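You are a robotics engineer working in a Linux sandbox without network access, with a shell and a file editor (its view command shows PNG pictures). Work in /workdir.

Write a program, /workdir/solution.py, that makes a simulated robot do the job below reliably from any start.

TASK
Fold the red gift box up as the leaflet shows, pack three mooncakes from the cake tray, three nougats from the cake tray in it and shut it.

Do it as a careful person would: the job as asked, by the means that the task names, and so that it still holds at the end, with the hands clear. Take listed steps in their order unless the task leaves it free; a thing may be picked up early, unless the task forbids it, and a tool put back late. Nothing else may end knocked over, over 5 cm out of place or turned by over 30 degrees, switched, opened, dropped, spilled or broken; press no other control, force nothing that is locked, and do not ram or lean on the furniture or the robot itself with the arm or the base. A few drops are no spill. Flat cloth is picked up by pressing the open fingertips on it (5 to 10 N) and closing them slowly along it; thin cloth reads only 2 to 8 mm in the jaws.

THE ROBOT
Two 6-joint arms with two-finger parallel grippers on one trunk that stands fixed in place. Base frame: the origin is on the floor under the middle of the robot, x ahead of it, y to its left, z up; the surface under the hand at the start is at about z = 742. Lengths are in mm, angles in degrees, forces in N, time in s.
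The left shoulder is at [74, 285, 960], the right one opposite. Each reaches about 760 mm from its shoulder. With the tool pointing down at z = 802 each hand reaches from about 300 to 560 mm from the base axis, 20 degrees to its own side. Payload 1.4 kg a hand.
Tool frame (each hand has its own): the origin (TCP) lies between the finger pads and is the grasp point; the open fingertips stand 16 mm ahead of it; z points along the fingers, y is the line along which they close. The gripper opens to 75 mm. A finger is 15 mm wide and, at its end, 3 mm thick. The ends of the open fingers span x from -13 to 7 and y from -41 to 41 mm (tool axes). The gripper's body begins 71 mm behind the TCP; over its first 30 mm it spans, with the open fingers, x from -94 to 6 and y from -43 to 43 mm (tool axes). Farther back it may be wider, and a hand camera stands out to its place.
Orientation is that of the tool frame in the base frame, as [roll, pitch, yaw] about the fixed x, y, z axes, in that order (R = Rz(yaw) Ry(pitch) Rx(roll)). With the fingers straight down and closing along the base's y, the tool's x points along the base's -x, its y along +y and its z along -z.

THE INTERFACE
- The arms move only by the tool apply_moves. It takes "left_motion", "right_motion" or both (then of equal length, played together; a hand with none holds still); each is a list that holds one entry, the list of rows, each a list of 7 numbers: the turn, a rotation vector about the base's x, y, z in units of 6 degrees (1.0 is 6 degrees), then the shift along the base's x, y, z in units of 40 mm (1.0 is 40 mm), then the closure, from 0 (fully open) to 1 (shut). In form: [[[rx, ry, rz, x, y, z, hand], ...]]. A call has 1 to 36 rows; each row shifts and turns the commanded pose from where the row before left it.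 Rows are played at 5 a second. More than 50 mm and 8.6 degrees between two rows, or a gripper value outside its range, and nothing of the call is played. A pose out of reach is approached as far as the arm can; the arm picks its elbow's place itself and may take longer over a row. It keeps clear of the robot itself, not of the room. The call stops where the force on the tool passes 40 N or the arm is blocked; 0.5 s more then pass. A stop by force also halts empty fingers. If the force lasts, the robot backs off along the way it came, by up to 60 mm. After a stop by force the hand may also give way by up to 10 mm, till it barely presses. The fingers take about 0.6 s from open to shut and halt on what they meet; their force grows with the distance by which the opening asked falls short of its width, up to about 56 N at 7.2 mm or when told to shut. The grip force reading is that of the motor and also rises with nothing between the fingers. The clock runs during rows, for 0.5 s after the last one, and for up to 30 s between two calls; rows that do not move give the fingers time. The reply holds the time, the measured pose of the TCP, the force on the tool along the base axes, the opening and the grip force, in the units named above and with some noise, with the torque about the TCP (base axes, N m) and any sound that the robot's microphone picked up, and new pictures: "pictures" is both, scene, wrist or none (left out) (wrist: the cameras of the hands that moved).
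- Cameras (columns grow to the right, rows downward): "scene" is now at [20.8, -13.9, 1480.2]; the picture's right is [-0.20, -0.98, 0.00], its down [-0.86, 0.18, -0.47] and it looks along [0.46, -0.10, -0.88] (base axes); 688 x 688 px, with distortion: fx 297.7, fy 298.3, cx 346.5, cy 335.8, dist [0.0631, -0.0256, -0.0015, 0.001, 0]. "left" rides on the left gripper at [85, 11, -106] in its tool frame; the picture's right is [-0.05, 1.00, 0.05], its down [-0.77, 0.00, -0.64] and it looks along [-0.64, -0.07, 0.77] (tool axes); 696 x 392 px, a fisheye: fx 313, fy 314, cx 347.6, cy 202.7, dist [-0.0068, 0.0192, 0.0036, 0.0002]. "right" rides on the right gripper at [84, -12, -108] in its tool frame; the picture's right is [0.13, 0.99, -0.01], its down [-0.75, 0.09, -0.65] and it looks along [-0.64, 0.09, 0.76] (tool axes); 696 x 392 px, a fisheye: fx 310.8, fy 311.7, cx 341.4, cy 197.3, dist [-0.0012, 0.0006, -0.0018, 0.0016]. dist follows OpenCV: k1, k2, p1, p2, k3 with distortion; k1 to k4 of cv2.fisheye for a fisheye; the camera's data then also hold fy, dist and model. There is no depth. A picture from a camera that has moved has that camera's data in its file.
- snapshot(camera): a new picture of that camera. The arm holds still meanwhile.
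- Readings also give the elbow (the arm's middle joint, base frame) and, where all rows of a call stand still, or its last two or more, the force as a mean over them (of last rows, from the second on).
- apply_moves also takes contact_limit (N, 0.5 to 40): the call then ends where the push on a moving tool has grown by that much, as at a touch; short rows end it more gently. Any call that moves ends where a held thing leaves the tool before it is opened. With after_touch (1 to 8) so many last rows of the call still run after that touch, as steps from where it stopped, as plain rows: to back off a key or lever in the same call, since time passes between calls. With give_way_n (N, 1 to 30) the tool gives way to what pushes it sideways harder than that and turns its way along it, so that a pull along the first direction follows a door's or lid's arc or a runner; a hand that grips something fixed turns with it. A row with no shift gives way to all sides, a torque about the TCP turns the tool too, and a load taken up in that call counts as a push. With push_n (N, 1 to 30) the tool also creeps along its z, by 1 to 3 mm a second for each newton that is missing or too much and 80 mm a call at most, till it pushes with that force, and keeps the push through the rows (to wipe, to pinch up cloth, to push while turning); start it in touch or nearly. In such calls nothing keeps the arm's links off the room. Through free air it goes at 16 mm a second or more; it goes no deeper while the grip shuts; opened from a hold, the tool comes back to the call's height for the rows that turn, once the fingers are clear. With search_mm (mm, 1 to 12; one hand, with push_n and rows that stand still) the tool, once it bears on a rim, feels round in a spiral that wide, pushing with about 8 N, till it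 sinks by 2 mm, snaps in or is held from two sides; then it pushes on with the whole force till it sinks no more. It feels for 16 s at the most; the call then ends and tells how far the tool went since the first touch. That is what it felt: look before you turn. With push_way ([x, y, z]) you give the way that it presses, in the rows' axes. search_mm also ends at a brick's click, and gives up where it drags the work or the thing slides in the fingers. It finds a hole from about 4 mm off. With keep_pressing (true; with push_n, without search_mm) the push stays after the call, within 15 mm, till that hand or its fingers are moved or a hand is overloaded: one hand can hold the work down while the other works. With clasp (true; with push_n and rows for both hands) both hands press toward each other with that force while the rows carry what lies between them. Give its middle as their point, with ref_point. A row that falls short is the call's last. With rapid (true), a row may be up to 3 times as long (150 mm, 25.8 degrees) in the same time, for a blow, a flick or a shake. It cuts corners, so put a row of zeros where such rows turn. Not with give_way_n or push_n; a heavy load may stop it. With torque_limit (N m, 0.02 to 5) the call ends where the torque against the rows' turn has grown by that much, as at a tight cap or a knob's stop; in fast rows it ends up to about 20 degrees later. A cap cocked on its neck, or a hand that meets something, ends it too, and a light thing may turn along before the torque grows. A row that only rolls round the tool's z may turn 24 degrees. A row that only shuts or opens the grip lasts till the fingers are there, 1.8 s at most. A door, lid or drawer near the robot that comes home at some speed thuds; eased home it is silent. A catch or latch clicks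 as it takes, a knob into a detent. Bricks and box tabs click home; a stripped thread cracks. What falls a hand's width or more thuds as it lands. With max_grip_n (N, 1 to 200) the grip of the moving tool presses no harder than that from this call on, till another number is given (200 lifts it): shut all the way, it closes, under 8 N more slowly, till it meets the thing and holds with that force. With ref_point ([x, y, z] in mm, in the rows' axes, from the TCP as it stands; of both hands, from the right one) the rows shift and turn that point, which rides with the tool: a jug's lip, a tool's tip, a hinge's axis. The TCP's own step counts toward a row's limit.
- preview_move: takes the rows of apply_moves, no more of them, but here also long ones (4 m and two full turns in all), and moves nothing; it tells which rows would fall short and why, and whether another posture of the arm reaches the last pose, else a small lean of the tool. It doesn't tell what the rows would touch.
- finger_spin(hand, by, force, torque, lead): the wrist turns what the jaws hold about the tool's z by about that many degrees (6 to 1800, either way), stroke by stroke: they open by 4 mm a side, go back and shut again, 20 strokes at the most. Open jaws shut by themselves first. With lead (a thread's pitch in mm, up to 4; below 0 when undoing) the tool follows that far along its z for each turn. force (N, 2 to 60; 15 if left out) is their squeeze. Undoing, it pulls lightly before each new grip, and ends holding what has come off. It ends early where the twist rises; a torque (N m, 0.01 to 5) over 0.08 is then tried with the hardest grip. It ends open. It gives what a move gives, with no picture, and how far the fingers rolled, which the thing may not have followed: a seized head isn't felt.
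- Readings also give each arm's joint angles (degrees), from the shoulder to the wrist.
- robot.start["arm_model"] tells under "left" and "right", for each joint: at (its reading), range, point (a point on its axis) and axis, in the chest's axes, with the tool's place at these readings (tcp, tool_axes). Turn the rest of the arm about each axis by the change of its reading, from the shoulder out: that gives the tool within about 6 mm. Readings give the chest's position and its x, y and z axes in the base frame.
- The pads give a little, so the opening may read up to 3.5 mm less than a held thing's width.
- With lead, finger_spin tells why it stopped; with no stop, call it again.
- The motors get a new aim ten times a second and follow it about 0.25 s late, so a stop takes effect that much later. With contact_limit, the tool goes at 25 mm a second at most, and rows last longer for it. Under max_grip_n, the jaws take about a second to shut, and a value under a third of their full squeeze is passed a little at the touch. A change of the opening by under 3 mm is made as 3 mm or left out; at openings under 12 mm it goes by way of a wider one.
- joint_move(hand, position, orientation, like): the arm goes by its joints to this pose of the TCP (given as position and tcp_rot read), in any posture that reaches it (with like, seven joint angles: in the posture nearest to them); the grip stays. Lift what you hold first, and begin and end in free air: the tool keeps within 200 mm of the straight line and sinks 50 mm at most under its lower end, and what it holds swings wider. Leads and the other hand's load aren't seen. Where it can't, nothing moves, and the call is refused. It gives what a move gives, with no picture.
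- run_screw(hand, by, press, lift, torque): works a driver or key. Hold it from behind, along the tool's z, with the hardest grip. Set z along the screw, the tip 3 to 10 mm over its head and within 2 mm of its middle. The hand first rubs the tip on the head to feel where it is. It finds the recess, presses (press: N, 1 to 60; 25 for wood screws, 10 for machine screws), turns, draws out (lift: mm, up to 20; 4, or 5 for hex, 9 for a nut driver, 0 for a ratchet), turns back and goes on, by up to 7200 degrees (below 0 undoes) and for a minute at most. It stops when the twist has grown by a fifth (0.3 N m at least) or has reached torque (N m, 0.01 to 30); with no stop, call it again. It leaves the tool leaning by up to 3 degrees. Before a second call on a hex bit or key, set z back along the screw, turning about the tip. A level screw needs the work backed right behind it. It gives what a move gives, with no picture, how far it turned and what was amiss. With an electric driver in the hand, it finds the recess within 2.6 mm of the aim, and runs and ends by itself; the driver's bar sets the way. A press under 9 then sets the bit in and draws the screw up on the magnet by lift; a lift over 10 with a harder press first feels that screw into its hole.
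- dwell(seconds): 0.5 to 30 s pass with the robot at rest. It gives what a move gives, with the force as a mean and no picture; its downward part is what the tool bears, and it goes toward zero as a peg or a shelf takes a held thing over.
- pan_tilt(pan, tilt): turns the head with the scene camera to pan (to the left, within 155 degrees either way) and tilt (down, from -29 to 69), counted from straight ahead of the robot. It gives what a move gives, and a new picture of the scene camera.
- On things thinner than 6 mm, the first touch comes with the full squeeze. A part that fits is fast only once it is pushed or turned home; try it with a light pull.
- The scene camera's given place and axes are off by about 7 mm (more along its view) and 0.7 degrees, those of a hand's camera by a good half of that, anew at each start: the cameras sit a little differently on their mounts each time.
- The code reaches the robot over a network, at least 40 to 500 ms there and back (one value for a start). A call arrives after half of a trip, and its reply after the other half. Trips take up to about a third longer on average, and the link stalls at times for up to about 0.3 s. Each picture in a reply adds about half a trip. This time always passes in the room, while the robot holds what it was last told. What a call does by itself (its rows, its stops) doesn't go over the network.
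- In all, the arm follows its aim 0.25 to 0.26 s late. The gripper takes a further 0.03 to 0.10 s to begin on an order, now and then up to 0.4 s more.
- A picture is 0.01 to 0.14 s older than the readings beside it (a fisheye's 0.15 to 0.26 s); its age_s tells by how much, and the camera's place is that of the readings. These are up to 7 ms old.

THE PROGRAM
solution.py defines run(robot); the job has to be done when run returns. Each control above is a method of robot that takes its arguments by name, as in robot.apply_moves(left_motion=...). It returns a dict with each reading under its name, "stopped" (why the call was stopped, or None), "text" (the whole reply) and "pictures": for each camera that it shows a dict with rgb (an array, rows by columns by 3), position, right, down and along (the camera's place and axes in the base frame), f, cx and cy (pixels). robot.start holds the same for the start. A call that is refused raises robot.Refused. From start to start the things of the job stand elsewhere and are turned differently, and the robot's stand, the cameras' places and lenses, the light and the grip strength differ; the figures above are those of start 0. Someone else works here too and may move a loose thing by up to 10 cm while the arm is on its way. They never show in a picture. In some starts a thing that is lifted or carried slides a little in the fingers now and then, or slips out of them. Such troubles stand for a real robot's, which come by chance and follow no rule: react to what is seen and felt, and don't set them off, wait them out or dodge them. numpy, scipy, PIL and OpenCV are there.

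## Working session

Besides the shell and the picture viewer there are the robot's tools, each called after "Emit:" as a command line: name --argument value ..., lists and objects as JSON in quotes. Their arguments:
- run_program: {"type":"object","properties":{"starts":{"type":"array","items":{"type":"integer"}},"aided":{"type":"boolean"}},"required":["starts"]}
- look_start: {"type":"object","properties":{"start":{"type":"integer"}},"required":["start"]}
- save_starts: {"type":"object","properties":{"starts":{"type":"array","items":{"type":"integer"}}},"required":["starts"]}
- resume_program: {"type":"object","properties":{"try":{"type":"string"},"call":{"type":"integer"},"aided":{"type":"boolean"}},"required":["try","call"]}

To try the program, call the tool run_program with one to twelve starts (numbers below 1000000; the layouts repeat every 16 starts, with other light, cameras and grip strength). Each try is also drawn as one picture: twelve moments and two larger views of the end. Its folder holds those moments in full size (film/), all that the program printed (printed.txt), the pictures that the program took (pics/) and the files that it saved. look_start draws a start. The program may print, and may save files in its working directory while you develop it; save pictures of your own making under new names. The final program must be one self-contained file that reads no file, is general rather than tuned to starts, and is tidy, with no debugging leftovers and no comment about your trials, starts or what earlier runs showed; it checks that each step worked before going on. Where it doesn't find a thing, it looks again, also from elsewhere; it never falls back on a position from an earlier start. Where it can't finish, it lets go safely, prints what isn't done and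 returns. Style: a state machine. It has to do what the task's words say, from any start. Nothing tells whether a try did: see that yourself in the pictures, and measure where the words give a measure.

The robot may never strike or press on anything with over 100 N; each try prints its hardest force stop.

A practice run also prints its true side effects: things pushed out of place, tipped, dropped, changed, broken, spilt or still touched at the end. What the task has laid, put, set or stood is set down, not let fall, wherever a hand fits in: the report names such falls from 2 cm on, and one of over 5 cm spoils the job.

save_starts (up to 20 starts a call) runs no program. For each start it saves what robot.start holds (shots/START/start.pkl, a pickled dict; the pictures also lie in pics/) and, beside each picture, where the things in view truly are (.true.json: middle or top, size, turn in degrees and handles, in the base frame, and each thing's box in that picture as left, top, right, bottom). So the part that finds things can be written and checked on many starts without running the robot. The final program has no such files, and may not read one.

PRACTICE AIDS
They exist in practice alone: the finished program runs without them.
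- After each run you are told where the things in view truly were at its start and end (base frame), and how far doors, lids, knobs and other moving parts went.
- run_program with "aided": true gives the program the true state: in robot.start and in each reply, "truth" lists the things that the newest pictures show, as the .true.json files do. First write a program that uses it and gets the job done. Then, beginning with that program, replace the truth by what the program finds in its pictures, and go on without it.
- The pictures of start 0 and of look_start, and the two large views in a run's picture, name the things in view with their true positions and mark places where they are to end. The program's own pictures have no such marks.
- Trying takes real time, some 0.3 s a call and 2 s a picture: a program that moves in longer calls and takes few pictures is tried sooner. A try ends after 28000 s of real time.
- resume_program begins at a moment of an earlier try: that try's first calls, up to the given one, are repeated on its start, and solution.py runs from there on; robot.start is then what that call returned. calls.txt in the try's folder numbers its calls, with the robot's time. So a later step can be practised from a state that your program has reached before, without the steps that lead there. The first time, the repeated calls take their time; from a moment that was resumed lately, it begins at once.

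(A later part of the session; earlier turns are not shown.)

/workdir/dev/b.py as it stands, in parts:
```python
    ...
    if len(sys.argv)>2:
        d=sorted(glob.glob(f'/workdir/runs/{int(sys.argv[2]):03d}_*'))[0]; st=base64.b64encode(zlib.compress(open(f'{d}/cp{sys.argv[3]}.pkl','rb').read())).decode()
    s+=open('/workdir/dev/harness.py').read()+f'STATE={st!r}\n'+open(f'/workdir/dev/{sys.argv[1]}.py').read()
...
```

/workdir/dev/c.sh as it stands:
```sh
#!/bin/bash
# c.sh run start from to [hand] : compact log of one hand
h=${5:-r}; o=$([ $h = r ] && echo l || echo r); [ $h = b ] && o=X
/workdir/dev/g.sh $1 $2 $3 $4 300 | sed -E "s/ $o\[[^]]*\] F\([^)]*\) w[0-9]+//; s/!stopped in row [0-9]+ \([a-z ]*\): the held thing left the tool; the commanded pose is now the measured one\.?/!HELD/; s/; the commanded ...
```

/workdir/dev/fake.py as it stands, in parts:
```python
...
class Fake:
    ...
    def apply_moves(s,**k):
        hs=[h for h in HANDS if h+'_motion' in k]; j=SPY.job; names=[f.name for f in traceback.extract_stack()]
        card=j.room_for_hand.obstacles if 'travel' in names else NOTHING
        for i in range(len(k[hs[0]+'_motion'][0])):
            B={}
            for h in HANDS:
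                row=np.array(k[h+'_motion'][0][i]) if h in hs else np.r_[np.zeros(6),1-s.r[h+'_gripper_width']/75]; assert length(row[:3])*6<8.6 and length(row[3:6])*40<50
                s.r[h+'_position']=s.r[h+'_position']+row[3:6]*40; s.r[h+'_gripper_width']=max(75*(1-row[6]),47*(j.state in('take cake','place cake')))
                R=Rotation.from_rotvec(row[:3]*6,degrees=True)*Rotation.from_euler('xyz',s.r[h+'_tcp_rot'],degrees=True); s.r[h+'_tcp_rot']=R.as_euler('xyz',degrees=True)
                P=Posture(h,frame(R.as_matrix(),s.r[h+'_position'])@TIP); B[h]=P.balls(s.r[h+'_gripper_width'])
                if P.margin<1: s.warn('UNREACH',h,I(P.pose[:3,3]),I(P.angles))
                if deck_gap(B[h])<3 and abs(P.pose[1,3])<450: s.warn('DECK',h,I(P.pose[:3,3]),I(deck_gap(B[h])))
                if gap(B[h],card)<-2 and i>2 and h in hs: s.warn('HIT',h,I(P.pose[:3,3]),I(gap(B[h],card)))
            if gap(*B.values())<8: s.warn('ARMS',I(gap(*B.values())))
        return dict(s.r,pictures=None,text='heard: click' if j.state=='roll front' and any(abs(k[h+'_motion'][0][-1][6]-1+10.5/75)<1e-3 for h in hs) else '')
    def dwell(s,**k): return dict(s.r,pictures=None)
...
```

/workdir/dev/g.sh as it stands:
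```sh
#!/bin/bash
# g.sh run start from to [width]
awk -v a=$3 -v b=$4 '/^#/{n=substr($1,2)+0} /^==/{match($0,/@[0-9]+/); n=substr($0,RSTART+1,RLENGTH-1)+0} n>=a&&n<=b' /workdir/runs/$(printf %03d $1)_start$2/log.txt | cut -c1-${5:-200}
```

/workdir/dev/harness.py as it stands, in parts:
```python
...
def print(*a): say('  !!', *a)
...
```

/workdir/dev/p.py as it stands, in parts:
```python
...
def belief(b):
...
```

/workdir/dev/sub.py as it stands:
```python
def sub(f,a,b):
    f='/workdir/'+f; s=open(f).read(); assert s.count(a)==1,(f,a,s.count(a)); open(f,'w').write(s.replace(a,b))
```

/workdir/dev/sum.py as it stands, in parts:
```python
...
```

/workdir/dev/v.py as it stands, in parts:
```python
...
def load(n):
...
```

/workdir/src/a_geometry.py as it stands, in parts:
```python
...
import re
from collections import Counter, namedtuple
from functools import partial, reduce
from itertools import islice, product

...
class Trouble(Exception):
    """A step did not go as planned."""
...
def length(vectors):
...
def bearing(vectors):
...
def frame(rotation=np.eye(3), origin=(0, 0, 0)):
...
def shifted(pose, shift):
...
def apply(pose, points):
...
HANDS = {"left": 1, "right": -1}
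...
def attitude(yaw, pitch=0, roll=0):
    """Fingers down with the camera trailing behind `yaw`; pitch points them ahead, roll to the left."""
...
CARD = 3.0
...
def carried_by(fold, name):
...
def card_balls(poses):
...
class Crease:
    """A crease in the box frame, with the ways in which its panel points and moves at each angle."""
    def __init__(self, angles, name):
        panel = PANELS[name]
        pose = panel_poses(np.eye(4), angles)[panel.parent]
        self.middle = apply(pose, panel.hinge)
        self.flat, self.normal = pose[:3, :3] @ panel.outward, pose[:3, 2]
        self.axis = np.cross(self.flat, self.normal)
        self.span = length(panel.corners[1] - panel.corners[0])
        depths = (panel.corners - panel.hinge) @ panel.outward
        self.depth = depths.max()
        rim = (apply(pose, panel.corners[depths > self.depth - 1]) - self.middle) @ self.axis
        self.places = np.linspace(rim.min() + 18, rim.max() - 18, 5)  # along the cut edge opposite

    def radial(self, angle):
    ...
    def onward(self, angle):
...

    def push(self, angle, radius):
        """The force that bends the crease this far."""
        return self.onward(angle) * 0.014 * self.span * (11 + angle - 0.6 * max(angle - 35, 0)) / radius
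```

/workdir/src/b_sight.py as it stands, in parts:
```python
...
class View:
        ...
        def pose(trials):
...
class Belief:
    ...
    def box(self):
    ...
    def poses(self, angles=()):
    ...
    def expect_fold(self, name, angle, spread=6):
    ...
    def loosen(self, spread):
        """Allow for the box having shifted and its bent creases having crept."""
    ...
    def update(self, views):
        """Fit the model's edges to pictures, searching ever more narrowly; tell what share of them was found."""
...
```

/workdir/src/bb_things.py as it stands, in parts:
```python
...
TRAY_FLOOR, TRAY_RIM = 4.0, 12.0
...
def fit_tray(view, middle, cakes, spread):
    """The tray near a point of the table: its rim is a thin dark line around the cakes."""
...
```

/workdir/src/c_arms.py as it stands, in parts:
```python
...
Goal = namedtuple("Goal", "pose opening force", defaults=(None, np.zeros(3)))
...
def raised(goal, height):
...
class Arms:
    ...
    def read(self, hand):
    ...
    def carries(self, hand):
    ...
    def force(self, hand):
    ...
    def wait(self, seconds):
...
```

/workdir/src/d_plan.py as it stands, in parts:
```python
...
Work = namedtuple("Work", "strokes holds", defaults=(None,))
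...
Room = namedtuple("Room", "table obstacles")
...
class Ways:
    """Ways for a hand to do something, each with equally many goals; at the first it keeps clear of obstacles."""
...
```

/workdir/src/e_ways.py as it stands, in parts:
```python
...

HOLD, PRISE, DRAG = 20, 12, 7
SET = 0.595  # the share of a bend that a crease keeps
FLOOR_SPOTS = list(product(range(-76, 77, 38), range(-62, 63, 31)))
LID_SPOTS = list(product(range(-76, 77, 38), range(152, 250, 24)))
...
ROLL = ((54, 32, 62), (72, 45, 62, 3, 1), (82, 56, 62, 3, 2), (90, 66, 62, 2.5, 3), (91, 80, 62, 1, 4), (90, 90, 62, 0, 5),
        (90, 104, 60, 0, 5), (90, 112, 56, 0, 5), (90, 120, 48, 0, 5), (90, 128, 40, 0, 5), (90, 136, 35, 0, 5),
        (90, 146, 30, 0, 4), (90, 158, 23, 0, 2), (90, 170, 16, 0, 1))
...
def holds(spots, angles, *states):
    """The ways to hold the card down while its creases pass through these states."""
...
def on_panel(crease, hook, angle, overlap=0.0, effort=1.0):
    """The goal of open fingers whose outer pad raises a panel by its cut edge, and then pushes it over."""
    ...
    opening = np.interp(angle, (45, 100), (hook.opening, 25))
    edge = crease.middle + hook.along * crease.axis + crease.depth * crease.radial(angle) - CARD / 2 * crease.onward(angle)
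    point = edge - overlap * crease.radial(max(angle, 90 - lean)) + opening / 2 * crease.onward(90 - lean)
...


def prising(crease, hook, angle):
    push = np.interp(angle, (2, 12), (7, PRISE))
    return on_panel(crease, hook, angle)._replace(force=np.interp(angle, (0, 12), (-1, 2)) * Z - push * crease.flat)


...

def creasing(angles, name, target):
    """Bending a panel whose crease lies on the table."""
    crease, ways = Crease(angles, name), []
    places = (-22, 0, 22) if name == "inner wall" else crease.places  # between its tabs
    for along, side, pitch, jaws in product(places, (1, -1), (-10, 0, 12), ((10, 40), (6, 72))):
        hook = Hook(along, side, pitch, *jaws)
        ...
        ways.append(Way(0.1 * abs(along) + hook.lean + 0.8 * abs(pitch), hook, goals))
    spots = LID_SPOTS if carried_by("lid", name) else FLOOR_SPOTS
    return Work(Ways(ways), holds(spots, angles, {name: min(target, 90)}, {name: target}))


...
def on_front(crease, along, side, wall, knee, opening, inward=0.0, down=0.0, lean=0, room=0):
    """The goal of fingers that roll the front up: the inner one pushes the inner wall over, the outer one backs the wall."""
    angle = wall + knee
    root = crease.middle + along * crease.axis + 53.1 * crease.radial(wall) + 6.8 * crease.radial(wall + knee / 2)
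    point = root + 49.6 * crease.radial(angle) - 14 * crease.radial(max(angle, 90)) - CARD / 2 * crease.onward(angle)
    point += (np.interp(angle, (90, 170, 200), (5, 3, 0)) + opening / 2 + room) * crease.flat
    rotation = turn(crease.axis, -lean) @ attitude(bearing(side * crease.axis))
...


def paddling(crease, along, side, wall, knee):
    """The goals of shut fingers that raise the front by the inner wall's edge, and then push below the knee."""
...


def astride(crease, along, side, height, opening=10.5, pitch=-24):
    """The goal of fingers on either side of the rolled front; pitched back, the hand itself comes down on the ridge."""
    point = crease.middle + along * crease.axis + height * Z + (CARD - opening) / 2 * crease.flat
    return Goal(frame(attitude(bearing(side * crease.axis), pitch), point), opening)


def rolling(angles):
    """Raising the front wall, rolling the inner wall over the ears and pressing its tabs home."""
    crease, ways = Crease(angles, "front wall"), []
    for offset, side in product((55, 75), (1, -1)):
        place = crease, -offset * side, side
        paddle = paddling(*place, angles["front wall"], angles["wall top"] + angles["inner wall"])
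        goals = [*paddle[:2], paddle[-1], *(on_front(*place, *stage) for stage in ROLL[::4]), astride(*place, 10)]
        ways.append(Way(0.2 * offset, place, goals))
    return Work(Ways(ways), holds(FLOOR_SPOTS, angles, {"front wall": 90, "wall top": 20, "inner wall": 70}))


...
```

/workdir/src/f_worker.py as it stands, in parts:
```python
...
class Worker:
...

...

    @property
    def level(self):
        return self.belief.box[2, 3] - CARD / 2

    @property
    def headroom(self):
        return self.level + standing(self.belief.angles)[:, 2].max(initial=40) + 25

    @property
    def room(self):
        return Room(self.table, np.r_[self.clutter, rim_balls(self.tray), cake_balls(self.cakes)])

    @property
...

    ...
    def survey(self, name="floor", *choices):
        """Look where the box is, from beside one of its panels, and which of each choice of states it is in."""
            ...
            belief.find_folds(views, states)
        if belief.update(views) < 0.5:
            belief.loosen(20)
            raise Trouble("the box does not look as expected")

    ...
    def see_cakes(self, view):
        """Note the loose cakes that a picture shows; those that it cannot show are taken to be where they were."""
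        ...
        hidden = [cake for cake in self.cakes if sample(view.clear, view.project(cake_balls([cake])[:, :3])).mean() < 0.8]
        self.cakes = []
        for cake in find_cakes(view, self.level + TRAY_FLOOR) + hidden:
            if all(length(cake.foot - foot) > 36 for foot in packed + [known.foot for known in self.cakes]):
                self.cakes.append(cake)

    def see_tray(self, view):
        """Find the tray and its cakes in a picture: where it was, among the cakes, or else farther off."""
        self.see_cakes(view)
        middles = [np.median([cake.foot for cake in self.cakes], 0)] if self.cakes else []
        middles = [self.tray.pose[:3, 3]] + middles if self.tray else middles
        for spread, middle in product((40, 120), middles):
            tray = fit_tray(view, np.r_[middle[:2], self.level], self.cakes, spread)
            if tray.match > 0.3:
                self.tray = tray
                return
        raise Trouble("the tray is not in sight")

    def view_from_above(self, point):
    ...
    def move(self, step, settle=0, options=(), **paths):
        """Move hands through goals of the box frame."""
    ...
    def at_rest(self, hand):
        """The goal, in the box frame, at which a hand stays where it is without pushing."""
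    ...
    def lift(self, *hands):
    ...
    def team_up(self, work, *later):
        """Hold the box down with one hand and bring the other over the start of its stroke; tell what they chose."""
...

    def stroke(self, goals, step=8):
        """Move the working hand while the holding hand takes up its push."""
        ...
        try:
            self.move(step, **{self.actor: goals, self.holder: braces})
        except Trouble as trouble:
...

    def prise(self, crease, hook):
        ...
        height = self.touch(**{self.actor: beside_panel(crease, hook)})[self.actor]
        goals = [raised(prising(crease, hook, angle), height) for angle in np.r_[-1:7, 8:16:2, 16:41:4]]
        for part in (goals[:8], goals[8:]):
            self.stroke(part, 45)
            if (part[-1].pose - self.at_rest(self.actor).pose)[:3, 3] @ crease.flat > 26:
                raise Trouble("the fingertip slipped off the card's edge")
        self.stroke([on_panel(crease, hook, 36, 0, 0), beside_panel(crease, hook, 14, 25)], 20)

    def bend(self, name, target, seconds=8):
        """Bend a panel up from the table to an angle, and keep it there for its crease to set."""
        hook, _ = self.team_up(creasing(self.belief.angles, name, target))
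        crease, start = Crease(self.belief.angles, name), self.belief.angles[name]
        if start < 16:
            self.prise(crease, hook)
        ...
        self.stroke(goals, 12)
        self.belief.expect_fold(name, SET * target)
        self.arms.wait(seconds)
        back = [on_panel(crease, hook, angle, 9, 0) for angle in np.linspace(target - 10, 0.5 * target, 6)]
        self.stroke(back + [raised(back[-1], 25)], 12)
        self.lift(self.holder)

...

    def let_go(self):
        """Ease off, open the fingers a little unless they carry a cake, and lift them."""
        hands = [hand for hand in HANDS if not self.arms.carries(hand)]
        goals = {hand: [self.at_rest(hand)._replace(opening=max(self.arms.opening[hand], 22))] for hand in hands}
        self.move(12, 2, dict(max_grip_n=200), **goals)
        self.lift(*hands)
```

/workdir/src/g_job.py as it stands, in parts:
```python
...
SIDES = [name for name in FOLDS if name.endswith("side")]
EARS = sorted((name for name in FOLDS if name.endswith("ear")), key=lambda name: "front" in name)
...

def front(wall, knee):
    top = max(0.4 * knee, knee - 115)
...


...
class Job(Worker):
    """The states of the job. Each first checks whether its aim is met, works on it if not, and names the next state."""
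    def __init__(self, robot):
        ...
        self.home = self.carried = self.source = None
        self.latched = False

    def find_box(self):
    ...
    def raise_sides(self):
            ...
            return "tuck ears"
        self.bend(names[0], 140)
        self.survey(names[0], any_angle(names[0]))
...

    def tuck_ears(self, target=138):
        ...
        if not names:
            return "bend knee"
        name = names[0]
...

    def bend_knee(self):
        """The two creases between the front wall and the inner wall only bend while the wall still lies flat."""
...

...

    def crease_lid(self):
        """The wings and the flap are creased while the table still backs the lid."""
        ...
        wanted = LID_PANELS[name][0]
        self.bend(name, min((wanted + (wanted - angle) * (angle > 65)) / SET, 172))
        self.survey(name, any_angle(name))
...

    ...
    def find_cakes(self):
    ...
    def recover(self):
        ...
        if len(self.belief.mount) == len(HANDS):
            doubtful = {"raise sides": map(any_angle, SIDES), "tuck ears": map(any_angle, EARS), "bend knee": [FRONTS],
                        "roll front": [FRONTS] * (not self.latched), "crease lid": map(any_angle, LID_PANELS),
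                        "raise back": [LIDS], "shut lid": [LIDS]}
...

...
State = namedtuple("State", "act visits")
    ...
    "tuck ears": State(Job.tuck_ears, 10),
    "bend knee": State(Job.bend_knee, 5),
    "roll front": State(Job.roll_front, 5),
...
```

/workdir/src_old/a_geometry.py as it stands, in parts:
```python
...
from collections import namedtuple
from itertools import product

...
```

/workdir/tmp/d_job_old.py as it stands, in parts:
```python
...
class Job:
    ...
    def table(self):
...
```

```bash
cd /workdir && python dev/sum.py 91 3 5 | cut -c1-900; dev/c.sh 91 3 375 424 b | cut -c1-170
```

```text
3 |fb26|ft29|ct44 >(480,60,31) !the fingertip slipped off the card's edge|rs74|r80|rs96 >(460,90,32) !"|rs123|r129|rs144|te166|te187|te208 >(440,30,-0) >(440,30,-0) >(420,60,5)|te271|bk297 !"|bk315|r321 >(440,0,6) !the box is not where it was|rf323|r329 >(440,0,6) >(440,0,8) >(440,30,-15)|rf424|rf469|rf514|rf559 END stuck !roll front, crease lid, raise back, find cak|e560 t=1043 cpu=86
5 |fb26|ft29 !the tray is not in sight|ct33|r39 !"|ct43|r49|ct68 >(440,0,17)|rs105 >(360,0,17)|rs142|te164|te184|te204|te223|bk247|bk276 !the fingertip slipped off the card's edge|bk290|r296 !stopped in row 11 (right hand): the force on|rf305|r311|rf364|rf409|rf461|rf514 END stuck !roll front, crease lid, raise back, find cak|e515 t=1086 cpu=67
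#375 l[-38 63 1] F(-2 0 4) w0
#376 l[-38 62 0] F(4 -1 7) w0
#377 l[-38 64 -1] F(-2 1 22) w0
#378 l[-37 65 -1] F(-1 0 22) w0 r[-72 -169 19] F(-4 -2 2) w0 iw=8 wt=25 fw=20
#379 l[-38 63 -1] F(-3 2 21) w0 r[-72 -82 47] F(-5 -7 2) w0 lfe=105 wt=24 fw=93 ls=79
#381 l[-37 65 -1] F(2 -1 23) w0 r[-74 -149 84] F(-0 0 -2) w0 lfe=83 fw=52
#382 l[-37 65 -1] F(1 -1 23) w0 r[-74 -173 85] F(-3 0 -2) w63
#383 l[-37 65 -1] F(1 -0 22) w0 r[-73 -160 85] F(-4 -2 0) w63 fw=53
#384 l[-37 63 -1] F(-2 2 20) w0 r[-69 -111 90] F(-3 -2 0) w62 lfe=87 wt=28 ls=78 fw=79
#385 l[-37 63 -1] F(-2 1 20) w0 r[-69 -89 83] F(4 1 0) w62 lfe=94 iw=10 wt=34 fw=90
#386 l[-37 64 -1] F(-0 -1 22) w0 r[-69 -79 75] F(-5 -6 6) w62 lfe=98 iw=23 wt=35 fw=92
#387 l[-37 65 -1] F(-2 0 22) w0 r[-69 -76 66] F(5 1 7) w62 B(433,20,-8) wt=33 iw=42 ls=79
#388 l[-37 65 -1] F(-3 -1 23) w0 r[-69 -76 60] F(0 -1 6) w63 wt=32 iw=53
#389 l[-37 65 -1] F(-2 0 24) w0 r[-69 -74 53] F(0 -3 13) w59 lfe=97 iw=63 fw=91 ls=80
#390 l[-37 65 -1] F(-1 0 23) w0 r[-69 -73 48] F(0 -4 12) w56 lfe=96 wt=28 iw=75 ls=81
#391 l[-37 65 -1] F(-2 1 23) w0 r[-69 -69 42] F(-0 -2 8) w48 lfe=94 wt=34 iw=79 ls=82
#392 l[-37 65 -1] F(-0 0 23) w0 r[-69 -66 37] F(-0 -1 9) w40 lfe=93 iw=84 wt=36 ls=83
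#393 l[-38 63 1] F(0 -0 2) w0 r[-70 -68 34] F(-4 -2 3) w36 !HELD lfe=90 iw=94 fw=89 ls=84
#394 l[-40 63 1] F(0 0 3) w0 r[-70 -70 31] F(1 -0 2) w29 !HELD iw=100 wt=39 ls=85
#395 l[-41 63 1] F(-0 -0 4) w0 r[-72 -74 28] F(-2 -2 -1) w24 !HELD B(431,19,-8) iw=108 wt=43 ls=86
#396 l[-43 62 1] F(-1 0 3) w0 r[-73 -77 22] F(1 -0 0) w15 !HELD B(430,20,-8) iw=122 fw=90 wt=46 ls=87
#397 l[-42 66 -2] F(-0 0 28) w0 r[-72 -79 22] F(-3 -2 -2) w13 wt=48
#398 l[-43 66 -2] F(-1 -0 27) w0 r[-72 -80 24] F(-6 -2 0) w13 wt=50 ls=88
#399 l[-43 66 -2] F(-2 -1 27) w0 r[-73 -80 26] F(6 2 3) w13 iw=121
#400 l[-43 66 -2] F(-2 -0 27) w0 r[-73 -80 26] F(6 3 2) w11 iw=122 wt=53
#401 l[-43 66 -2] F(-2 -0 28) w0 r[-74 -80 25] F(2 1 7) w10 iw=121 wt=54
#402 l[-45 62 2] F(-0 0 3) w0 r[-76 -80 25] F(0 1 -0) w10 !HELD B(429,20,-8) lbe=91 wt=56
#403 l[-43 66 -2] F(-1 -1 27) w0 r[-76 -81 22] F(3 2 9) w10 B(429,20,-8) lbe=90 iw=120
#404 l[-43 66 -2] F(-0 1 27) w0 r[-76 -81 22] F(-5 -2 12) w10 wt=57
#405 l[-43 66 -2] F(-2 -0 28) w0 r[-75 -81 21] F(-5 -2 14) w10 wt=58
#406 l[-43 66 -2] F(-2 0 28) w0 r[-75 -82 21] F(-5 -1 16) w10 iw=119 wt=59
#407 l[-43 66 -2] F(-2 -1 28) w0 r[-76 -81 20] F(3 1 19) w10
#408 l[-43 66 -2] F(-1 0 27) w0 r[-76 -81 20] F(-2 -1 21) w10 iw=118 wt=60
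#409 l[-43 66 -2] F(0 -0 27) w0 r[-76 -81 19] F(-2 -1 23) w10 iw=117 wt=62
#410 l[-43 66 -2] F(-1 -0 25) w0 r[-76 -83 19] F(1 1 24) w10 iw=116 wt=64
#411 l[-43 66 -2] F(-1 -1 28) w0 r[-76 -83 19] F(-4 -2 26) w9 iw=114 wt=65
#412 l[-43 66 -2] F(-1 1 27) w0 r[-76 -84 17] F(-4 -2 27) w9 iw=112 wt=67
#413 l[-43 66 -2] F(0 -1 28) w0 r[-76 -84 16] F(-0 1 27) w10 iw=111 wt=68
#414 l[-43 66 -2] F(-1 0 26) w0 r[-78 -84 14] F(-2 -1 28) w10 iw=110 wt=70
#415 l[-43 66 -2] F(0 -0 27) w0 r[-78 -84 14] F(0 2 29) w10 iw=108 wt=71
#416 l[-43 66 -2] F(1 -1 27) w0 r[-78 -85 13] F(-0 -0 31) w10 iw=107 wt=73
#417 l[-43 66 -2] F(0 -1 27) w0 r[-78 -85 13] F(-2 -2 33) w10 iw=106 wt=74
#418 iw=102 wt=78 ls=89
#419 l[-43 66 -2] F(1 0 28) w0 r[-76 -84 71] F(4 2 -3) w30 !heard: click, click wt=80 iw=100
#420 l[-42 68 13] F(0 -1 -1) w0 B(430,20,-8)
#421 l[-106 63 153] F(3 -1 -1) w75 r[-69 -256 157] F(1 0 -0) w75
   sv 0.93 (437,29,-6)e(7,9,1,2) fw=91 wt=33(80) iw=49(100) ls=89 lfe=89 rs=89(80) rfe=89(82)
== roll front @424 t=853 cpu=78
```

```bash
cd /workdir && cat > dev/rp.py <<'E'
# rp.py run : ridge presses (force, wt, iw, width)
import sys,glob,pickle,numpy as np
from scipy.spatial.transform import Rotation
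for d in sorted(glob.glob(f'/workdir/runs/{int(sys.argv[1]):03d}_*'),key=lambda d:int(d.split('start')[1])):
    L=pickle.load(open(d+'/out2.pkl','rb')); o=[]; n0=None
    for e in L:
        T=e['T']
        if 'wall top' not in T or 'inner wall' not in T: continue
        wt,iw=T['wall top']['now'],T['inner wall']['now']
        if wt+iw>160:
            r=e['r']; h=max(('left','right'),key=lambda h:r[h+'_gripper_width'])
            if n0 and e['n']>n0+2: break
            n0=e['n']; o.append((e['n'],e['name'][0],r[h+'_contact_force'][2],wt,iw,r[h+'_gripper_width'],r[h+'_grasp_force'],'click' in r['text'],'held' in (r['stopped'] or ''),T['front wall']['now'],r[h+'_joint angles'][3]))
    if o:
        k=int(sys.argv[2]) if sys.argv[2:] else 2
        print(d.split('start')[1],'@%d el%.0f'%(o[0][0],o[-1][-1]),' '.join('%s%.0f:%.0f/%.0f w%.1f g%.0f f%.0f%s%s |'%(('D' if x[1]=='d' else ''),*x[2:7],x[9],'C'*x[7],'H'*x[8]) for x in o[6:-3:k]+o[-3:]))
E
python dev/rp.py 91 3; python dev/rp.py 71 1
```

```text
3 @396 el87 -0:56/121 w10.5 g6 f90H | 14:58/120 w9.9 g2 f90 | 21:60/118 w9.9 g2 f90 | 26:65/114 w9.4 g1 f90 | 28:70/110 w9.7 g1 f90 | 33:74/106 w9.7 g1 f90 | -0:80/100 w30.0 g0 f90 | -1:80/100 w75.0 g0 f90 | 2:80/100 w0.0 g39 f90 | 8:80/100 w0.0 g39 f90 | 0:80/100 w61.9 g0 f90 | 2:80/100 w55.9 g0 f90 | 1:80/100 w34.9 g0 f90 | 0:79/100 w16.0 g0 f90 | 2:79/100 w12.0 g0 f90 | 5:79/100 w10.7 g0 f90 | 13:79/100 w10.7 g0 f90 | 18:79/100 w10.7 g0 f90 | 24:80/100 w10.7 g0 f90 | 28:83/96 w10.7 g0 f90 | 30:89/91 w10.7 g0 f90 | -1:89/90 w29.6 g0 f90 | 1:89/90 w75.0 g0 f90 | 1:89/90 w0.0 g40 f90 | 6:89/90 w0.0 g39 f90 | 0:89/90 w62.2 g0 f90 | 0:89/90 w56.3 g0 f90 | 0:89/90 w35.3 g0 f90 | 0:89/90 w16.2 g0 f90 | 2:89/90 w12.2 g0 f90 | 2:89/90 w10.5 g0 f90 | 10:89/90 w10.7 g0 f90 |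 17:89/90 w10.7 g0 f90 | 22:89/90 w10.7 g1 f90 | 28:90/90 w10.7 g0 f90 | 30:90/90 w10.7 g0 f90 | -1:89/91 w29.6 g0 f90 | -1:89/91 w74.8 g0 f90 | 0:89/91 w0.0 g39 f90 | 5:89/91 w0.0 g39 f90 | 0:89/91 w61.7 g0 f90 | 2:89/91 w55.9 g0 f90 | 1:89/91 w34.9 g0 f90 | 0:88/91 w15.8 g0 f90 | 2:88/91 w11.8 g0 f90 | 2:88/91 w10.5 g0 f90 | 10:88/91 w10.5 g0 f90 | 17:88/91 w10.5 g1 f90 | 24:90/91 w10.7 g0 f90 | 28:90/91 w10.5 g0 f90 | 31:90/91 w10.5 g0 f90 | -1:89/90 w30.4 g0 f90 | 0:89/90 w75.0 g0 f90 | 0:89/90 w75.0 g0 f90 | -1:89/90 w75.0 g0 f90 |
5 @336 el58 7:54/121 w11.2 g5 f90 | 13:55/120 w11.2 g4 f90 | 19:60/117 w10.9 g2 f90 | 24:69/108 w10.9 g2 f90 | 29:69/108 w10.9 g3 f90 | 31:69/108 w10.9 g2 f90 | 34:70/108 w10.9 g2 f90 | D34:70/108 w10.9 g2 f90 |
6 @499 el38 4:64/113 w10.8 g2 f90 | 10:66/112 w10.6 g2 f90 | 18:69/108 w10.6 g2 f90 | 22:69/108 w10.6 g2 f90 | 28:69/108 w10.6 g2 f90 | 29:69/108 w10.6 g1 f90 | 30:69/108 w10.6 g2 f90 | D30:69/108 w10.6 g1 f90 |
7 @338 el53 6:52/121 w11.3 g5 f90 | 14:55/120 w11.2 g3 f90 | 6:62/115 w10.8 g1 f90H | 26:70/108 w10.8 g1 f90 | 29:70/108 w10.8 g1 f90 | 31:70/108 w10.8 g1 f90 | 33:70/108 w10.8 g1 f90 | D34:70/108 w10.8 g1 f90 |
12 @300 el81 1:57/122 w8.0 g50 f90H | 27:58/121 w8.0 g51 f90 | 29:58/121 w8.0 g50 f90 | 30:58/121 w8.2 g50 f90 | 33:59/121 w8.2 g50 f90 | D33:59/121 w8.2 g50 f90 |
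15 @334 el41 5:54/121 w11.2 g4 f90 | 11:55/120 w11.0 g4 f90 | 17:58/119 w10.8 g3 f90 | 21:68/109 w10.8 g3 f90 | 25:69/108 w10.6 g2 f90 | 29:69/108 w10.8 g2 f90 | 29:69/108 w10.6 g2 f90 | D28:69/108 w10.6 g2 f90 |
0 @268 el69 9:56/121 w9.8 g7 f90 | 10:58/120 w9.6 g6 f90 | 12:58/120 w9.6 g7 f90 | 14:58/120 w9.4 g6 f90 | 18:59/120 w9.1 g4 f90 | 6:61/118 w9.1 g4 f90H | 25:67/113 w9.3 g5 f90 | 26:72/108 w9.3 g5 f90 | 28:80/101 w9.4 g6 f90C | 29:80/101 w9.4 g6 f90 | 30:80/101 w9.4 g6 f90 | 30:80/101 w9.4 g6 f90 | 32:80/100 w9.4 g6 f90 | D33:81/100 w9.4 g6 f90 | 33:81/100 w9.4 g6 f90 | 33:81/99 w9.4 g6 f90 | -1:83/96 w30.4 g0 f90 | -1:83/96 w30.4 g0 f90 |
```

```bash
cd /workdir && grep -h -B3 -m2 "fell short" runs/091_start*/log.txt | cut -c1-330 | head -40
```

```text
#205 l[-38.4 62.4 1.0] F(-2 1 6) w0
#206 l[-38.1 64.6 -0.9] F(-5 0 21) w0 rbe=83
#207 l[-38.1 64.6 -0.9] F(-4 1 21) w0 r[-108.4 -160.1 25.9] F(-1 -4 1) w0 !right hand out of reach, approached as far as the arm can: row 4 (row 4: the arm would meet the robot's body; short by 3.0 mm and 0.0 degrees)
  !! tuck ears: a hand fell short of its goal
== tuck ears @207 t=446 cpu=53
#208 l[-38.4 54.6 4.0] F(-4 -0 6) w22 r[-108.5 -162.4 25.9] F(-1 -1 2) w22 !right hand out of reach, approached as far as the arm can: row 3 (row 3: the arm would meet the robot's body; short by 3.0 mm and 0.0 degrees) rgb=(418,109,744,-22,0) lfe=1
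  !! recover: a hand fell short of its goal
--
#548 l[-44.8 73.5 3.1] F(1 0 5) w0 r[-67.7 -131.5 36.0] F(4 5 -0) w11 !stopped in row 1 (right hand): the held thing left the tool; the commanded pose is now the measured one iw=57 wt=44 fw=10
#549 l[-45.3 74.1 3.2] F(2 1 4) w0 r[-69.8 -130.9 36.4] F(5 5 0) w10 !stopped in row 5 (right hand): the held thing left the tool; the commanded pose is now the measured one rgb=(339,155,734,0,0) iw=56 wt=43 fw=8
#550 l[-45.2 74.3 2.5] F(3 -0 10) w0 r[-69.8 -130.0 36.1] F(4 2 1) w10 !right hand out of reach, approached as far as the arm can: row 1 (row 1: joint 4 at its end (1 is at the shoulder); short by 9.0 mm and 2.0 degrees) wt=44
  !! roll front: a hand fell short of its goal
--
#207 l[-32.7 61.5 -2.1] F(-3 2 25) w0 r[-59.8 -91.6 32.1] F(-2 -5 2) w0 lfe=108 ls=79
#208 l[-32.5 61.1 -2.1] F(-1 1 26) w0 r[-71.3 -62.8 30.5] F(-2 -6 3) w0 lfe=159 ls=82
#210 l[-32.6 61.6 -2.2] F(0 1 27) w0 r[-136.8 -64.4 56.5] F(0 1 1) w0 !right hand out of reach, approached as far as the arm can: row 14 (row 14: the arm would meet the robot's body; short by 10.0 mm and 0.0 degrees) lfe=94 ls=76
  !! tuck ears: a hand fell short of its goal
--
#80 r[75.3 -33.6 0.9] F(2 1 5) w0
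#81 r[74.0 -40.1 -5.3] F(0 2 22) w0
#82 l[-118.9 -28.8 51.0] F(0 -0 1) w72 !left hand out of reach, approached as far as the arm can: row 2 (row 2: the arm would meet the robot's body; short by 17.0 mm and 0.0 degrees)
  !! raise sides: a hand fell short of its goal
--
#102 l[76.0 -61.9 1.6] F(2 0 6) w0
#103 l[78.3 -57.0 1.6] F(2 -1 6) w0 rgb=(364,278,733,13,0)
#104 r[-124.1 -68.4 38.6] F(1 0 1) w72 !right hand out of reach, approached as far as the arm can: row 3 (row 3: the arm would meet the robot's body; short by 18.0 mm and 0.0 degrees)
  !! raise sides: a hand fell short of its goal
--
#129 l[74.6 -59.8 1.8] F(-1 0 5) w0 rgb=(359,274,733,13,0)
#130 l[74.4 -58.7 -0.3] F(2 -1 20) w0
#131 r[-123.9 -67.1 46.5] F(0 -2 3) w72 !right hand out of reach, approached as far as the arm can: row 2 (row 2: the arm would meet the robot's body; short by 10.0 mm and 0.0 degrees)
  !! raise sides: a hand fell short of its goal
```

```bash
cd /workdir && cat > tmp/ed1.py <<'E'
exec(open('dev/sub.py').read())
sub('src/a_geometry.py','from collections import Counter, namedtuple\n','from collections import Counter, namedtuple\nfrom contextlib import suppress\n')
sub('src/a_geometry.py','from itertools import islice, product','from itertools import product')
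sub('src/a_geometry.py','''    def push(self, angle, radius):
        """The force that bends the crease this far."""
        return self.onward(angle) * 0.014 * self.span * (11 + angle - 0.6 * max(angle - 35, 0)) / radius
''','''    def edge(self, angle):
        return self.middle + self.depth * self.radial(angle)

    def push(self, angle, radius):
        """The force that bends the crease this far."""
        return self.onward(angle) * 0.014 * self.span * (11 + angle - 0.6 * max(angle - 35, 0)) / radius

    def state(self, angle):
        return {self.name: angle}


def front(wall, knee):
    """The creases of the front; the two on either side of the wall top make its knee."""
    top = max(0.55 * min(knee, 60), knee - 120)
    return {"front wall": wall, "wall top": top, "inner wall": knee - top}


class Front(Crease):
    """The three creases of the front as one: its angle is their sum, shared as they yield to a push at the edge."""

    def __init__(self, angles):
        super().__init__(angles, "front wall")
        self.depth, self.places = 49.6, (-22, 0, 22)  # between the tabs

    @staticmethod
    def wall(angle):
        return np.interp(angle, (0, 38, 56, 78, 140, 152), (0, 2, 12, 30, 90, 92))

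    def edge(self, angle, wall=None):
        wall = self.wall(angle) if wall is None else wall
        return self.middle + (53.1, 6.8, self.depth) @ self.radial(np.linspace(wall, angle, 3))

    def push(self, angle, radius):
        return super().push(min(angle, 52) / 2, radius)

    def state(self, angle):
        return front(self.wall(angle), angle - self.wall(angle))
''')
sub('src/a_geometry.py',"        self.middle = apply(pose, panel.hinge)\n","        self.name, self.middle = name, apply(pose, panel.hinge)\n")

sub('src/e_ways.py','HOLD, PRISE, DRAG = 20, 12, 7','HOLD, PRISE, DRAG = 20, 12, 12')
sub('src/e_ways.py','edge = crease.middle + hook.along * crease.axis + crease.depth * crease.radial(angle) - CARD / 2 * crease.onward(angle)','edge = crease.edge(angle) + hook.along * crease.axis - CARD / 2 * crease.onward(angle)')
sub('src/e_ways.py','''    push = np.interp(angle, (2, 12), (7, PRISE))
    return on_panel(crease, hook, angle)._replace(force=np.interp(angle, (0, 12), (-1, 2)) * Z - push * crease.flat)
''','''    """The goal of a pad that presses on a cut edge hard enough to lift it by friction."""
    goal = on_panel(crease, hook, angle, effort=min(angle, 1))
    thrust, down = np.interp(angle, (2, 12), (7, PRISE)), np.interp(angle, (0, 2), (3, 0))
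    return goal._replace(force=goal.force - thrust * crease.radial(angle) - down * Z)
''')
sub('src/e_ways.py','''def creasing(angles, name, target):
    """Bending a panel whose crease lies on the table."""
    crease, ways = Crease(angles, name), []
    places = (-22, 0, 22) if name == "inner wall" else crease.places  # between its tabs
    for along, side, pitch, jaws in product(places,''','''def creasing(angles, crease, target):
    """Bending a panel whose crease lies on the table."""
    ways = []
    for along, side, pitch, jaws in product(crease.places,''')
sub('src/e_ways.py','''    spots = LID_SPOTS if carried_by("lid", name) else FLOOR_SPOTS
    return Work(Ways(ways), holds(spots, angles, {name: min(target, 90)}, {name: target}))''','''    spots = LID_SPOTS if carried_by("lid", crease.name) else FLOOR_SPOTS
    return Work(Ways(ways), holds(spots, angles, crease.state(90), crease.state(target)))''')
sub('src/e_ways.py','''    root = crease.middle + along * crease.axis + 53.1 * crease.radial(wall) + 6.8 * crease.radial(wall + knee / 2)
    point = root + 49.6 * crease.radial(angle) - 14 * crease.radial(max(angle, 90)) - CARD / 2 * crease.onward(angle)
''','''    point = crease.edge(angle, wall) + along * crease.axis - 14 * crease.radial(max(angle, 90)) - CARD / 2 * crease.onward(angle)
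''')
s=open('src/e_ways.py').read(); a=s.index('def paddling'); b=s.index('def astride'); open('src/e_ways.py','w').write(s[:a]+s[b:])
sub('src/e_ways.py','''def astride(crease, along, side, height, opening=10.5, pitch=-24):
    """The goal of fingers on either side of the rolled front; pitched back, the hand itself comes down on the ridge."""
    point = crease.middle + along * crease.axis + height * Z + (CARD - opening) / 2 * crease.flat
    return Goal(frame(attitude(bearing(side * crease.axis), pitch), point), opening)
''','''def astride(crease, along, side, pitch):
    """The goal of fingers that pinch the rolled front; as they pitch back, the hand itself comes down on the ridge."""
    point = crease.middle + along * crease.axis + np.interp(pitch, (-40, -24), (-7, 25)) * Z - 3.4 * crease.flat
    return Goal(frame(attitude(bearing(side * crease.axis), pitch), point), 0)
''')
sub('src/e_ways.py','''    """Raising the front wall, rolling the inner wall over the ears and pressing its tabs home."""
    crease, ways = Crease(angles, "front wall"), []
''','''    """Rolling the inner wall over the ears and pressing its tabs home."""
    crease, ways = Front(angles), []
''')
sub('src/e_ways.py','''        paddle = paddling(*place, angles["front wall"], angles["wall top"] + angles["inner wall"])
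        goals = [*paddle[:2], paddle[-1], *(on_front(*place, *stage) for stage in ROLL[::4]), astride(*place, 10)]
''','''        goals = [on_front(*place, *stage) for stage in (ROLL[0], *ROLL[1::4])] + [astride(*place, -32)]
''')

sub('src/f_worker.py','''        goals = [raised(prising(crease, hook, angle), height) for angle in np.r_[-1:7, 8:16:2, 16:41:4]]
        for part in (goals[:8], goals[8:]):
            self.stroke(part, 45)
            if (part[-1].pose - self.at_rest(self.actor).pose)[:3, 3] @ crease.flat > 26:
                raise Trouble("the fingertip slipped off the card's edge")
''','''        goals = [raised(prising(crease, hook, angle), height) for angle in np.r_[0, 0, 0, 0:6:1.5, 7:20:3.5, 24:43:6]]
        self.stroke(goals, 45)
        if (goals[-1].pose - self.at_rest(self.actor).pose)[:3, 3] @ crease.flat > 32:
            raise Trouble("the fingertip slipped off the card's edge")
''')
sub('src/f_worker.py','''    def bend(self, name, target, seconds=8):
        """Bend a panel up from the table to an angle, and keep it there for its crease to set."""
        hook, _ = self.team_up(creasing(self.belief.angles, name, target))
        crease, start = Crease(self.belief.angles, name), self.belief.angles[name]
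''','''    def bend(self, crease, target, *later):
        """Bend a panel up from the table to an angle, and keep it there for its crease to set."""
        hook, _ = self.team_up(creasing(self.belief.angles, crease, target), *later)
        start = sum(self.belief.angles[name] for name in crease.state(0))
''')
sub('src/f_worker.py','''        self.belief.expect_fold(name, SET * target)
        self.arms.wait(seconds)
        back = [on_panel(crease, hook, angle, 9, 0) for angle in np.linspace(target - 10, 0.5 * target, 6)]
''','''        for name, angle in crease.state(target).items():
            self.belief.expect_fold(name, SET * angle)
        self.arms.wait(8)
        back = [on_panel(crease, hook, angle, 9, 0) for angle in np.linspace(target - 10, SET * target - 10, 6)]
''')
s=open('src/f_worker.py').read(); a=s.index('    def let_go')
open('src/f_worker.py','w').write(s[:a]+'''    def let_go(self):
        """Ease off, open the fingers a little unless they carry a cake, and lift them away from the robot."""
        arms = self.arms
        for shift in ((0, 0, 0), (0, 0, 15), (12, 0, 15)):
            goals = {hand: [Goal(shifted(arms.pose(hand), shift), max(arms.opening[hand], 22))]
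                     for hand in HANDS if not arms.carries(hand)}
            with suppress(Trouble):
                arms.move(12, 1, dict(max_grip_n=200), **goals)
''')
sub('src/f_worker.py','''        self.cakes = []
        for cake in find_cakes(view, self.level + TRAY_FLOOR) + hidden:
            if all(length(cake.foot - foot) > 36 for foot in packed + [known.foot for known in self.cakes]):
                self.cakes.append(cake)
''','''        self.cakes = []
        for cake in find_cakes(view, self.level + TRAY_FLOOR) + hidden:
            if all(length(cake.foot - foot) > 36 for foot in packed + [known.foot for known in self.cakes]):
                self.cakes.append(cake)
        self.cakes = [cake for cake in self.cakes if length(cake.foot - [self.supply, self.belief.box[:3, 3]]).min() < 240]
''')
sub('src/f_worker.py','''        """Find the tray and its cakes in a picture: where it was, among the cakes, or else farther off."""
        self.see_cakes(view)
        middles = [np.median([cake.foot for cake in self.cakes], 0)] if self.cakes else []
        middles = [self.tray.pose[:3, 3]] + middles if self.tray else middles
        for spread, middle in product((40, 120), middles):
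            tray = fit_tray(view, np.r_[middle[:2], self.level], self.cakes, spread)
            if tray.match > 0.3:
                self.tray = tray
                return
        raise Trouble("the tray is not in sight")
''','''        """Find the tray and its cakes in a picture, where it is expected or else farther off."""
        self.see_cakes(view)
        if not self.tray and not self.cakes:
            raise Trouble("no cakes are in sight")
        cakes = [cake for cake in self.cakes if length(cake.foot - self.belief.box[:3, 3]) > 110]
        near, far = (fit_tray(view, np.r_[self.supply[:2], self.level], cakes, spread) for spread in (40, 120))
        tray = far if far.match > near.match + 0.05 else near
        if tray.match < 0.15:
            raise Trouble("the tray is not in sight")
        self.tray = tray
''')
sub('src/f_worker.py','''    @property
    def server(self):''','''    @property
    def room_for_hand(self):
        card = card_balls(self.belief.poses())
        return Room(self.table, np.r_[self.clutter, card[card[:, 2] > self.level + 10]])

    @property
    def supply(self):
        """Where the tray is expected."""
        return self.tray.pose[:3, 3] if self.tray else np.median([cake.foot for cake in self.cakes], 0)

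    @property
    def server(self):''')
s=open('src/f_worker.py').read(); a=s.rindex('    @property\n    def room_for_hand'); b=s.index('    def let_go'); open('src/f_worker.py','w').write(s[:a]+s[b:])
sub('src/f_worker.py','''        if belief.update(views) < 0.5:
            belief.loosen(20)''','''        if belief.update(views) < 0.7:
            belief.loosen(20)''')

s=open('src/g_job.py').read(); a=s.index('def front(wall'); b=s.index('LIDS = ')
s=s[:a]+'''LATCHED = dict.fromkeys(front(0, 0), 90)
FRONTS = [LATCHED] + [front(wall, knee) for wall in (0, 4, *range(10, 67, 7)) for knee in (*range(0, 50, 5), *range(50, 130, 15))]
'''+s[b:]
a=s.index('    def bend_knee'); b=s.index('    def crease_lid')
s=s[:a]+'''    def raise_front(self):
        angles = self.belief.angles
        if angles["front wall"] > 40:
            return "roll front"
        self.bend(Front(angles), 152, rolling(angles))
        self.survey("front wall", FRONTS)
        return "raise front"

    def roll_front(self):
        arms, angles = self.arms, self.belief.angles
        wall, knee = angles["front wall"], angles["wall top"] + angles["inner wall"]
        if wall > 80:  # only its tabs keep it upright
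            return "crease lid"
        place, _ = self.team_up(rolling(angles))
        self.stroke([on_front(*place, wall, knee, 62, room=12)], 15)
        for stage in (stage for stage in ROLL if sum(stage[:2]) >= wall + knee):
            self.stroke([on_front(*place, *stage)], 10)
            for _ in range(8):  # the ears slowly give way under the inner wall
                if arms.force(self.actor)[2] > 22:
                    arms.wait(3)
        self.press_tabs(place)
        end = self.at_rest(self.actor)._replace(opening=30)
        self.stroke([end, end, raised(end, 60)], 20, max_grip_n=200)
        self.lift(self.holder)
        for name in [*SIDES, *EARS[2:], *LATCHED]:
            self.belief.expect_fold(name, 89, 2)
        self.survey("front wall", FRONTS)
        return "roll front"

    def press_tabs(self, place):
        """A light pinch keeps the tabs over their slots while the ridge is pressed down until they click."""
        arms = self.arms
        arms.heard = ""
        for grip in (8, 14, 5):
            self.stroke([astride(*place, -12)] * 3, 10, max_grip_n=grip)
            for pitch in range(-22, -41, -1):
                self.stroke([astride(*place, pitch)], 10)
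                if arms.force(self.actor)[2] > 27:
                    arms.wait(2)
                if "click" in arms.heard:
                    return
                if length(arms.force(self.actor)) > 35:
                    break

'''+s[b:]
open('src/g_job.py','w').write(s)
sub('src/g_job.py','        self.latched = False\n','')
sub('src/g_job.py','self.bend(names[0], 140)','self.bend(Crease(self.belief.angles, names[0]), 140)')
sub('src/g_job.py','return "bend knee"','return "raise front"')
sub('src/g_job.py','self.bend(name, min(','self.bend(Crease(self.belief.angles, name), min(')
sub('src/g_job.py','''"bend knee": [FRONTS],
                        "roll front": [FRONTS] * (not self.latched),''','''"raise front": [FRONTS],
                        "roll front": [FRONTS],''')
sub('src/g_job.py','"bend knee": State(Job.bend_knee, 5)','"raise front": State(Job.raise_front, 6)')
sub('dev/fake.py',"any(abs(k[h+'_motion'][0][-1][6]-1+10.5/75)<1e-3 for h in hs)","'press_tabs' in names and j.arms.pose(j.actor)[2,2]>-.88")
sub('dev/b.py',"d=sorted(glob.glob(f'/workdir/runs/{int(sys.argv[2]):03d}_*'))[0]","r,_,k=sys.argv[2].partition('.'); d=sorted(glob.glob(f'/workdir/runs/{int(r):03d}_'+('start'+k if k else '*')))[0]")
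E
python tmp/ed1.py && python dev/b.py full && (W=700 timeout 550 python dev/fake.py 17 12 3 > tmp/o1 2>&1 & W=700 timeout 550 python dev/fake.py 24 31 25; wait; cat tmp/o1)
```

```text
24 cpu 103 cal 1.00 (289,381,5)|fb|ft|ct slide (380,90,5)|rs|rs|te|te|te|te !! raise front: there is no place where the hands have room for this|r !! raise front: there is no place where the hands have room for this|r !! raise front: there is no place where the hands have room for this|r !! raise front: there is no place where the hands have room for this|r !! raise front: there is no place where the hands have room for this|r !! raise front: there is no place where the hands have room for this|r END stuck !! Not done: raise front, roll front, crease lid, raise back, find cakes, take cake, place cake, shut lid, clear box, return tray|e
31 cpu 47 cal 1.00 (515,51,-35) ls=0 lfe=-0 lbe=-0 rs=-0 rfe=0 rbe=0|fb|ft slide (460,30,-35)|rs|rs|te slide (440,150,-35)|te|te|te slide (480,30,-35)|rf EXC TypeError: Worker.stroke() got an unexpected keyword argument 'max_grip_n' run:1989 main:1983 until:1981 step:1858 roll_front:1661 press_tabs:1675|e
25 cpu 57 cal 1.00 (445,303,6) fw=-0 wt=-0 iw=-0 ls=0 lfe=0 lbe=0 rs=-0 rfe=-0 rbe=0|fb|ft|ct slide (380,0,6)|rs|rs slide (440,0,6)|te|te|te|te slide (340,0,6)|rf EXC TypeError: Worker.stroke() got an unexpected keyword argument 'max_grip_n' run:1989 main:1983 until:1981 step:1858 roll_front:1661 press_tabs:1675|e
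17 cpu 52 cal 1.00 (427,223,19)|fb|ft|ct|rs|rs|te|te|te slide (420,-30,19)|te slide (360,0,0)|rf EXC TypeError: Worker.stroke() got an unexpected keyword argument 'max_grip_n' run:1989 main:1983 until:1981 step:1858 roll_front:1661 press_tabs:1675|e
12 cpu 102 cal 1.00 (456,215,-32) fw=-0 wt=-0 iw=-0 ls=0 lfe=0 lbe=0 rs=-0 rfe=0 rbe=0|fb|ft|ct|rs slide (320,30,-32)|rs slide (360,0,-32)|te|te slide (440,90,-15)|te|te slide (380,30,-15)|rf EXC TypeError: Worker.stroke() got an unexpected keyword argument 'max_grip_n' run:1989 main:1983 until:1981 step:1858 roll_front:1661 press_tabs:1675|e
3 cpu 44 cal 1.00 (461,239,30) fw=0 wt=0 iw=0 ls=0 lfe=-0 lbe=0 rs=-0 rfe=-0 rbe=-0|fb|ft|ct slide (460,60,30)|rs ARMS ['hover', 'travel'] (-0)|rs|te|te|te slide (420,60,-15)|te|rf EXC TypeError: Worker.stroke() got an unexpected keyword argument 'max_grip_n' run:1989 main:1983 until:1981 step:1858 roll_front:1661 press_tabs:1675|e
```

```bash
cd /workdir && python - <<'E'
exec(open('dev/sub.py').read())
sub('src/f_worker.py','def stroke(self, goals, step=8):','def stroke(self, goals, step=8, **options):')
sub('src/f_worker.py','self.move(step, **{self.actor: goals, self.holder: braces})','self.move(step, 0, options, **{self.actor: goals, self.holder: braces})')
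E
cat dev/feas.py; cat dev/t.py | head -30
```

```text
import sys; A=sys.argv[1:]
exec(open('/workdir/dev/t.py').read())
import time
flat=dict.fromkeys(FOLDS,0.); sides={**flat,'left side':76,'right side':76}; ears={**sides,**{n:85 for n in FOLDS if 'ear' in n}}
knee={**ears,'wall top':12,'inner wall':21}; lat={**ears,**{n:90 for n in FOLDS if 'side' in n or 'front' in n or n in('wall top','inner wall')}}
lid={**lat,'left lid wing':95,'right lid wing':95,'lid flap':84}; up={**lid,'back wall':27}
W={'near':lambda:creasing(flat,'left side',140),'far':lambda:creasing(flat,'right side',140),
 **{ab:(lambda n=n:tucking(sides,n,138)) for ab,n in (('lfe','left front ear'),('lbe','left back ear'),('rfe','right front ear'),('rbe','right back ear'))},
 'knee':lambda:creasing(ears,'inner wall',62),'roll':lambda:rolling(knee),'lw':lambda:creasing(lat,'left lid wing',159),'rw':lambda:creasing(lat,'right lid wing',159),'flap':lambda:creasing({**lid,'lid flap':0},'lid flap',140),
 'bw':lambda:hoisting(lid),'shut':lambda:shutting(up),'rot':lambda:sliding(flat,about(np.array([0,70.,0]),Z,-wrapped(YAW,180) or 10),NOTHING)}
room=Room(Table(np.array([Y,X]),np.array([-900,100])),NOTHING)
if __name__=='__main__':
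  for YAW in map(float,A[0].split(',')):
    names=A[1:] or list(W); ys=range(-150,301,75); xs=range(480,319,-40); cols=[]; t=time.time()
    for n in names:
        w=W[n](); cols.append([''.join((lambda p:'.' if not p.ways else str(min(int(p.cost/10),9)))(plan(w,frame(turn(Z,YAW),(x,y,743)),room)) for y in ys) for x in xs])
    print('%3d '%YAW+' '.join('%-7s'%n for n in names),'%.0fs'%(time.time()-t))
    for i,x in enumerate(xs): print(x,' '.join(c[i] for c in cols))
# dev helpers on top of the sources
import sys,glob,pickle; sys.path.insert(0,'/workdir/dev')
for f in sorted(glob.glob('/workdir/src/*.py')): exec(compile(open(f).read(),f,'exec'))
from v import load,sheet
np.set_printoptions(precision=1,suppress=True,linewidth=170)
def rpose(r,h): return frame(Rotation.from_euler('xyz',r[h+'_tcp_rot'],degrees=True).as_matrix(),r[h+'_position'])@TIP
def views_of(r): 
    P={h:Posture(h,rpose(r,h)) for h in HANDS}
    return [View(c,p,P) for c,p in (r.get('pictures') or {}).items()]
def overlay(B,v,sc=1,place=False):
    if place: B.place(v)
    im=np.array(v.picture['rgb']); e=v.edges(B.poses()); px=e[2]
    if v.camera=='scene':
        u=v.project(apply(B.box,(0,60,0))); w=int(v.picture['f']*.5); h=int(w*392/696); k=348/w
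        im=cv2.resize(cv2.getRectSubPix(im,(2*w,2*h),tuple(u)),(696,392),interpolation=cv2.INTER_CUBIC); px=(px-u)*k+(347.5,195.5)
    else: im=im[::-1,::-1].copy(); px=(695,391)-px
    im=cv2.resize(im,None,fx=sc,fy=sc,interpolation=cv2.INTER_AREA if sc<1 else cv2.INTER_CUBIC)
    for q in (px+.5)*sc-.5: cv2.circle(im,(q*16).astype(int).tolist(),10,(0,255,255),-1,cv2.LINE_AA,4)
    return im
```

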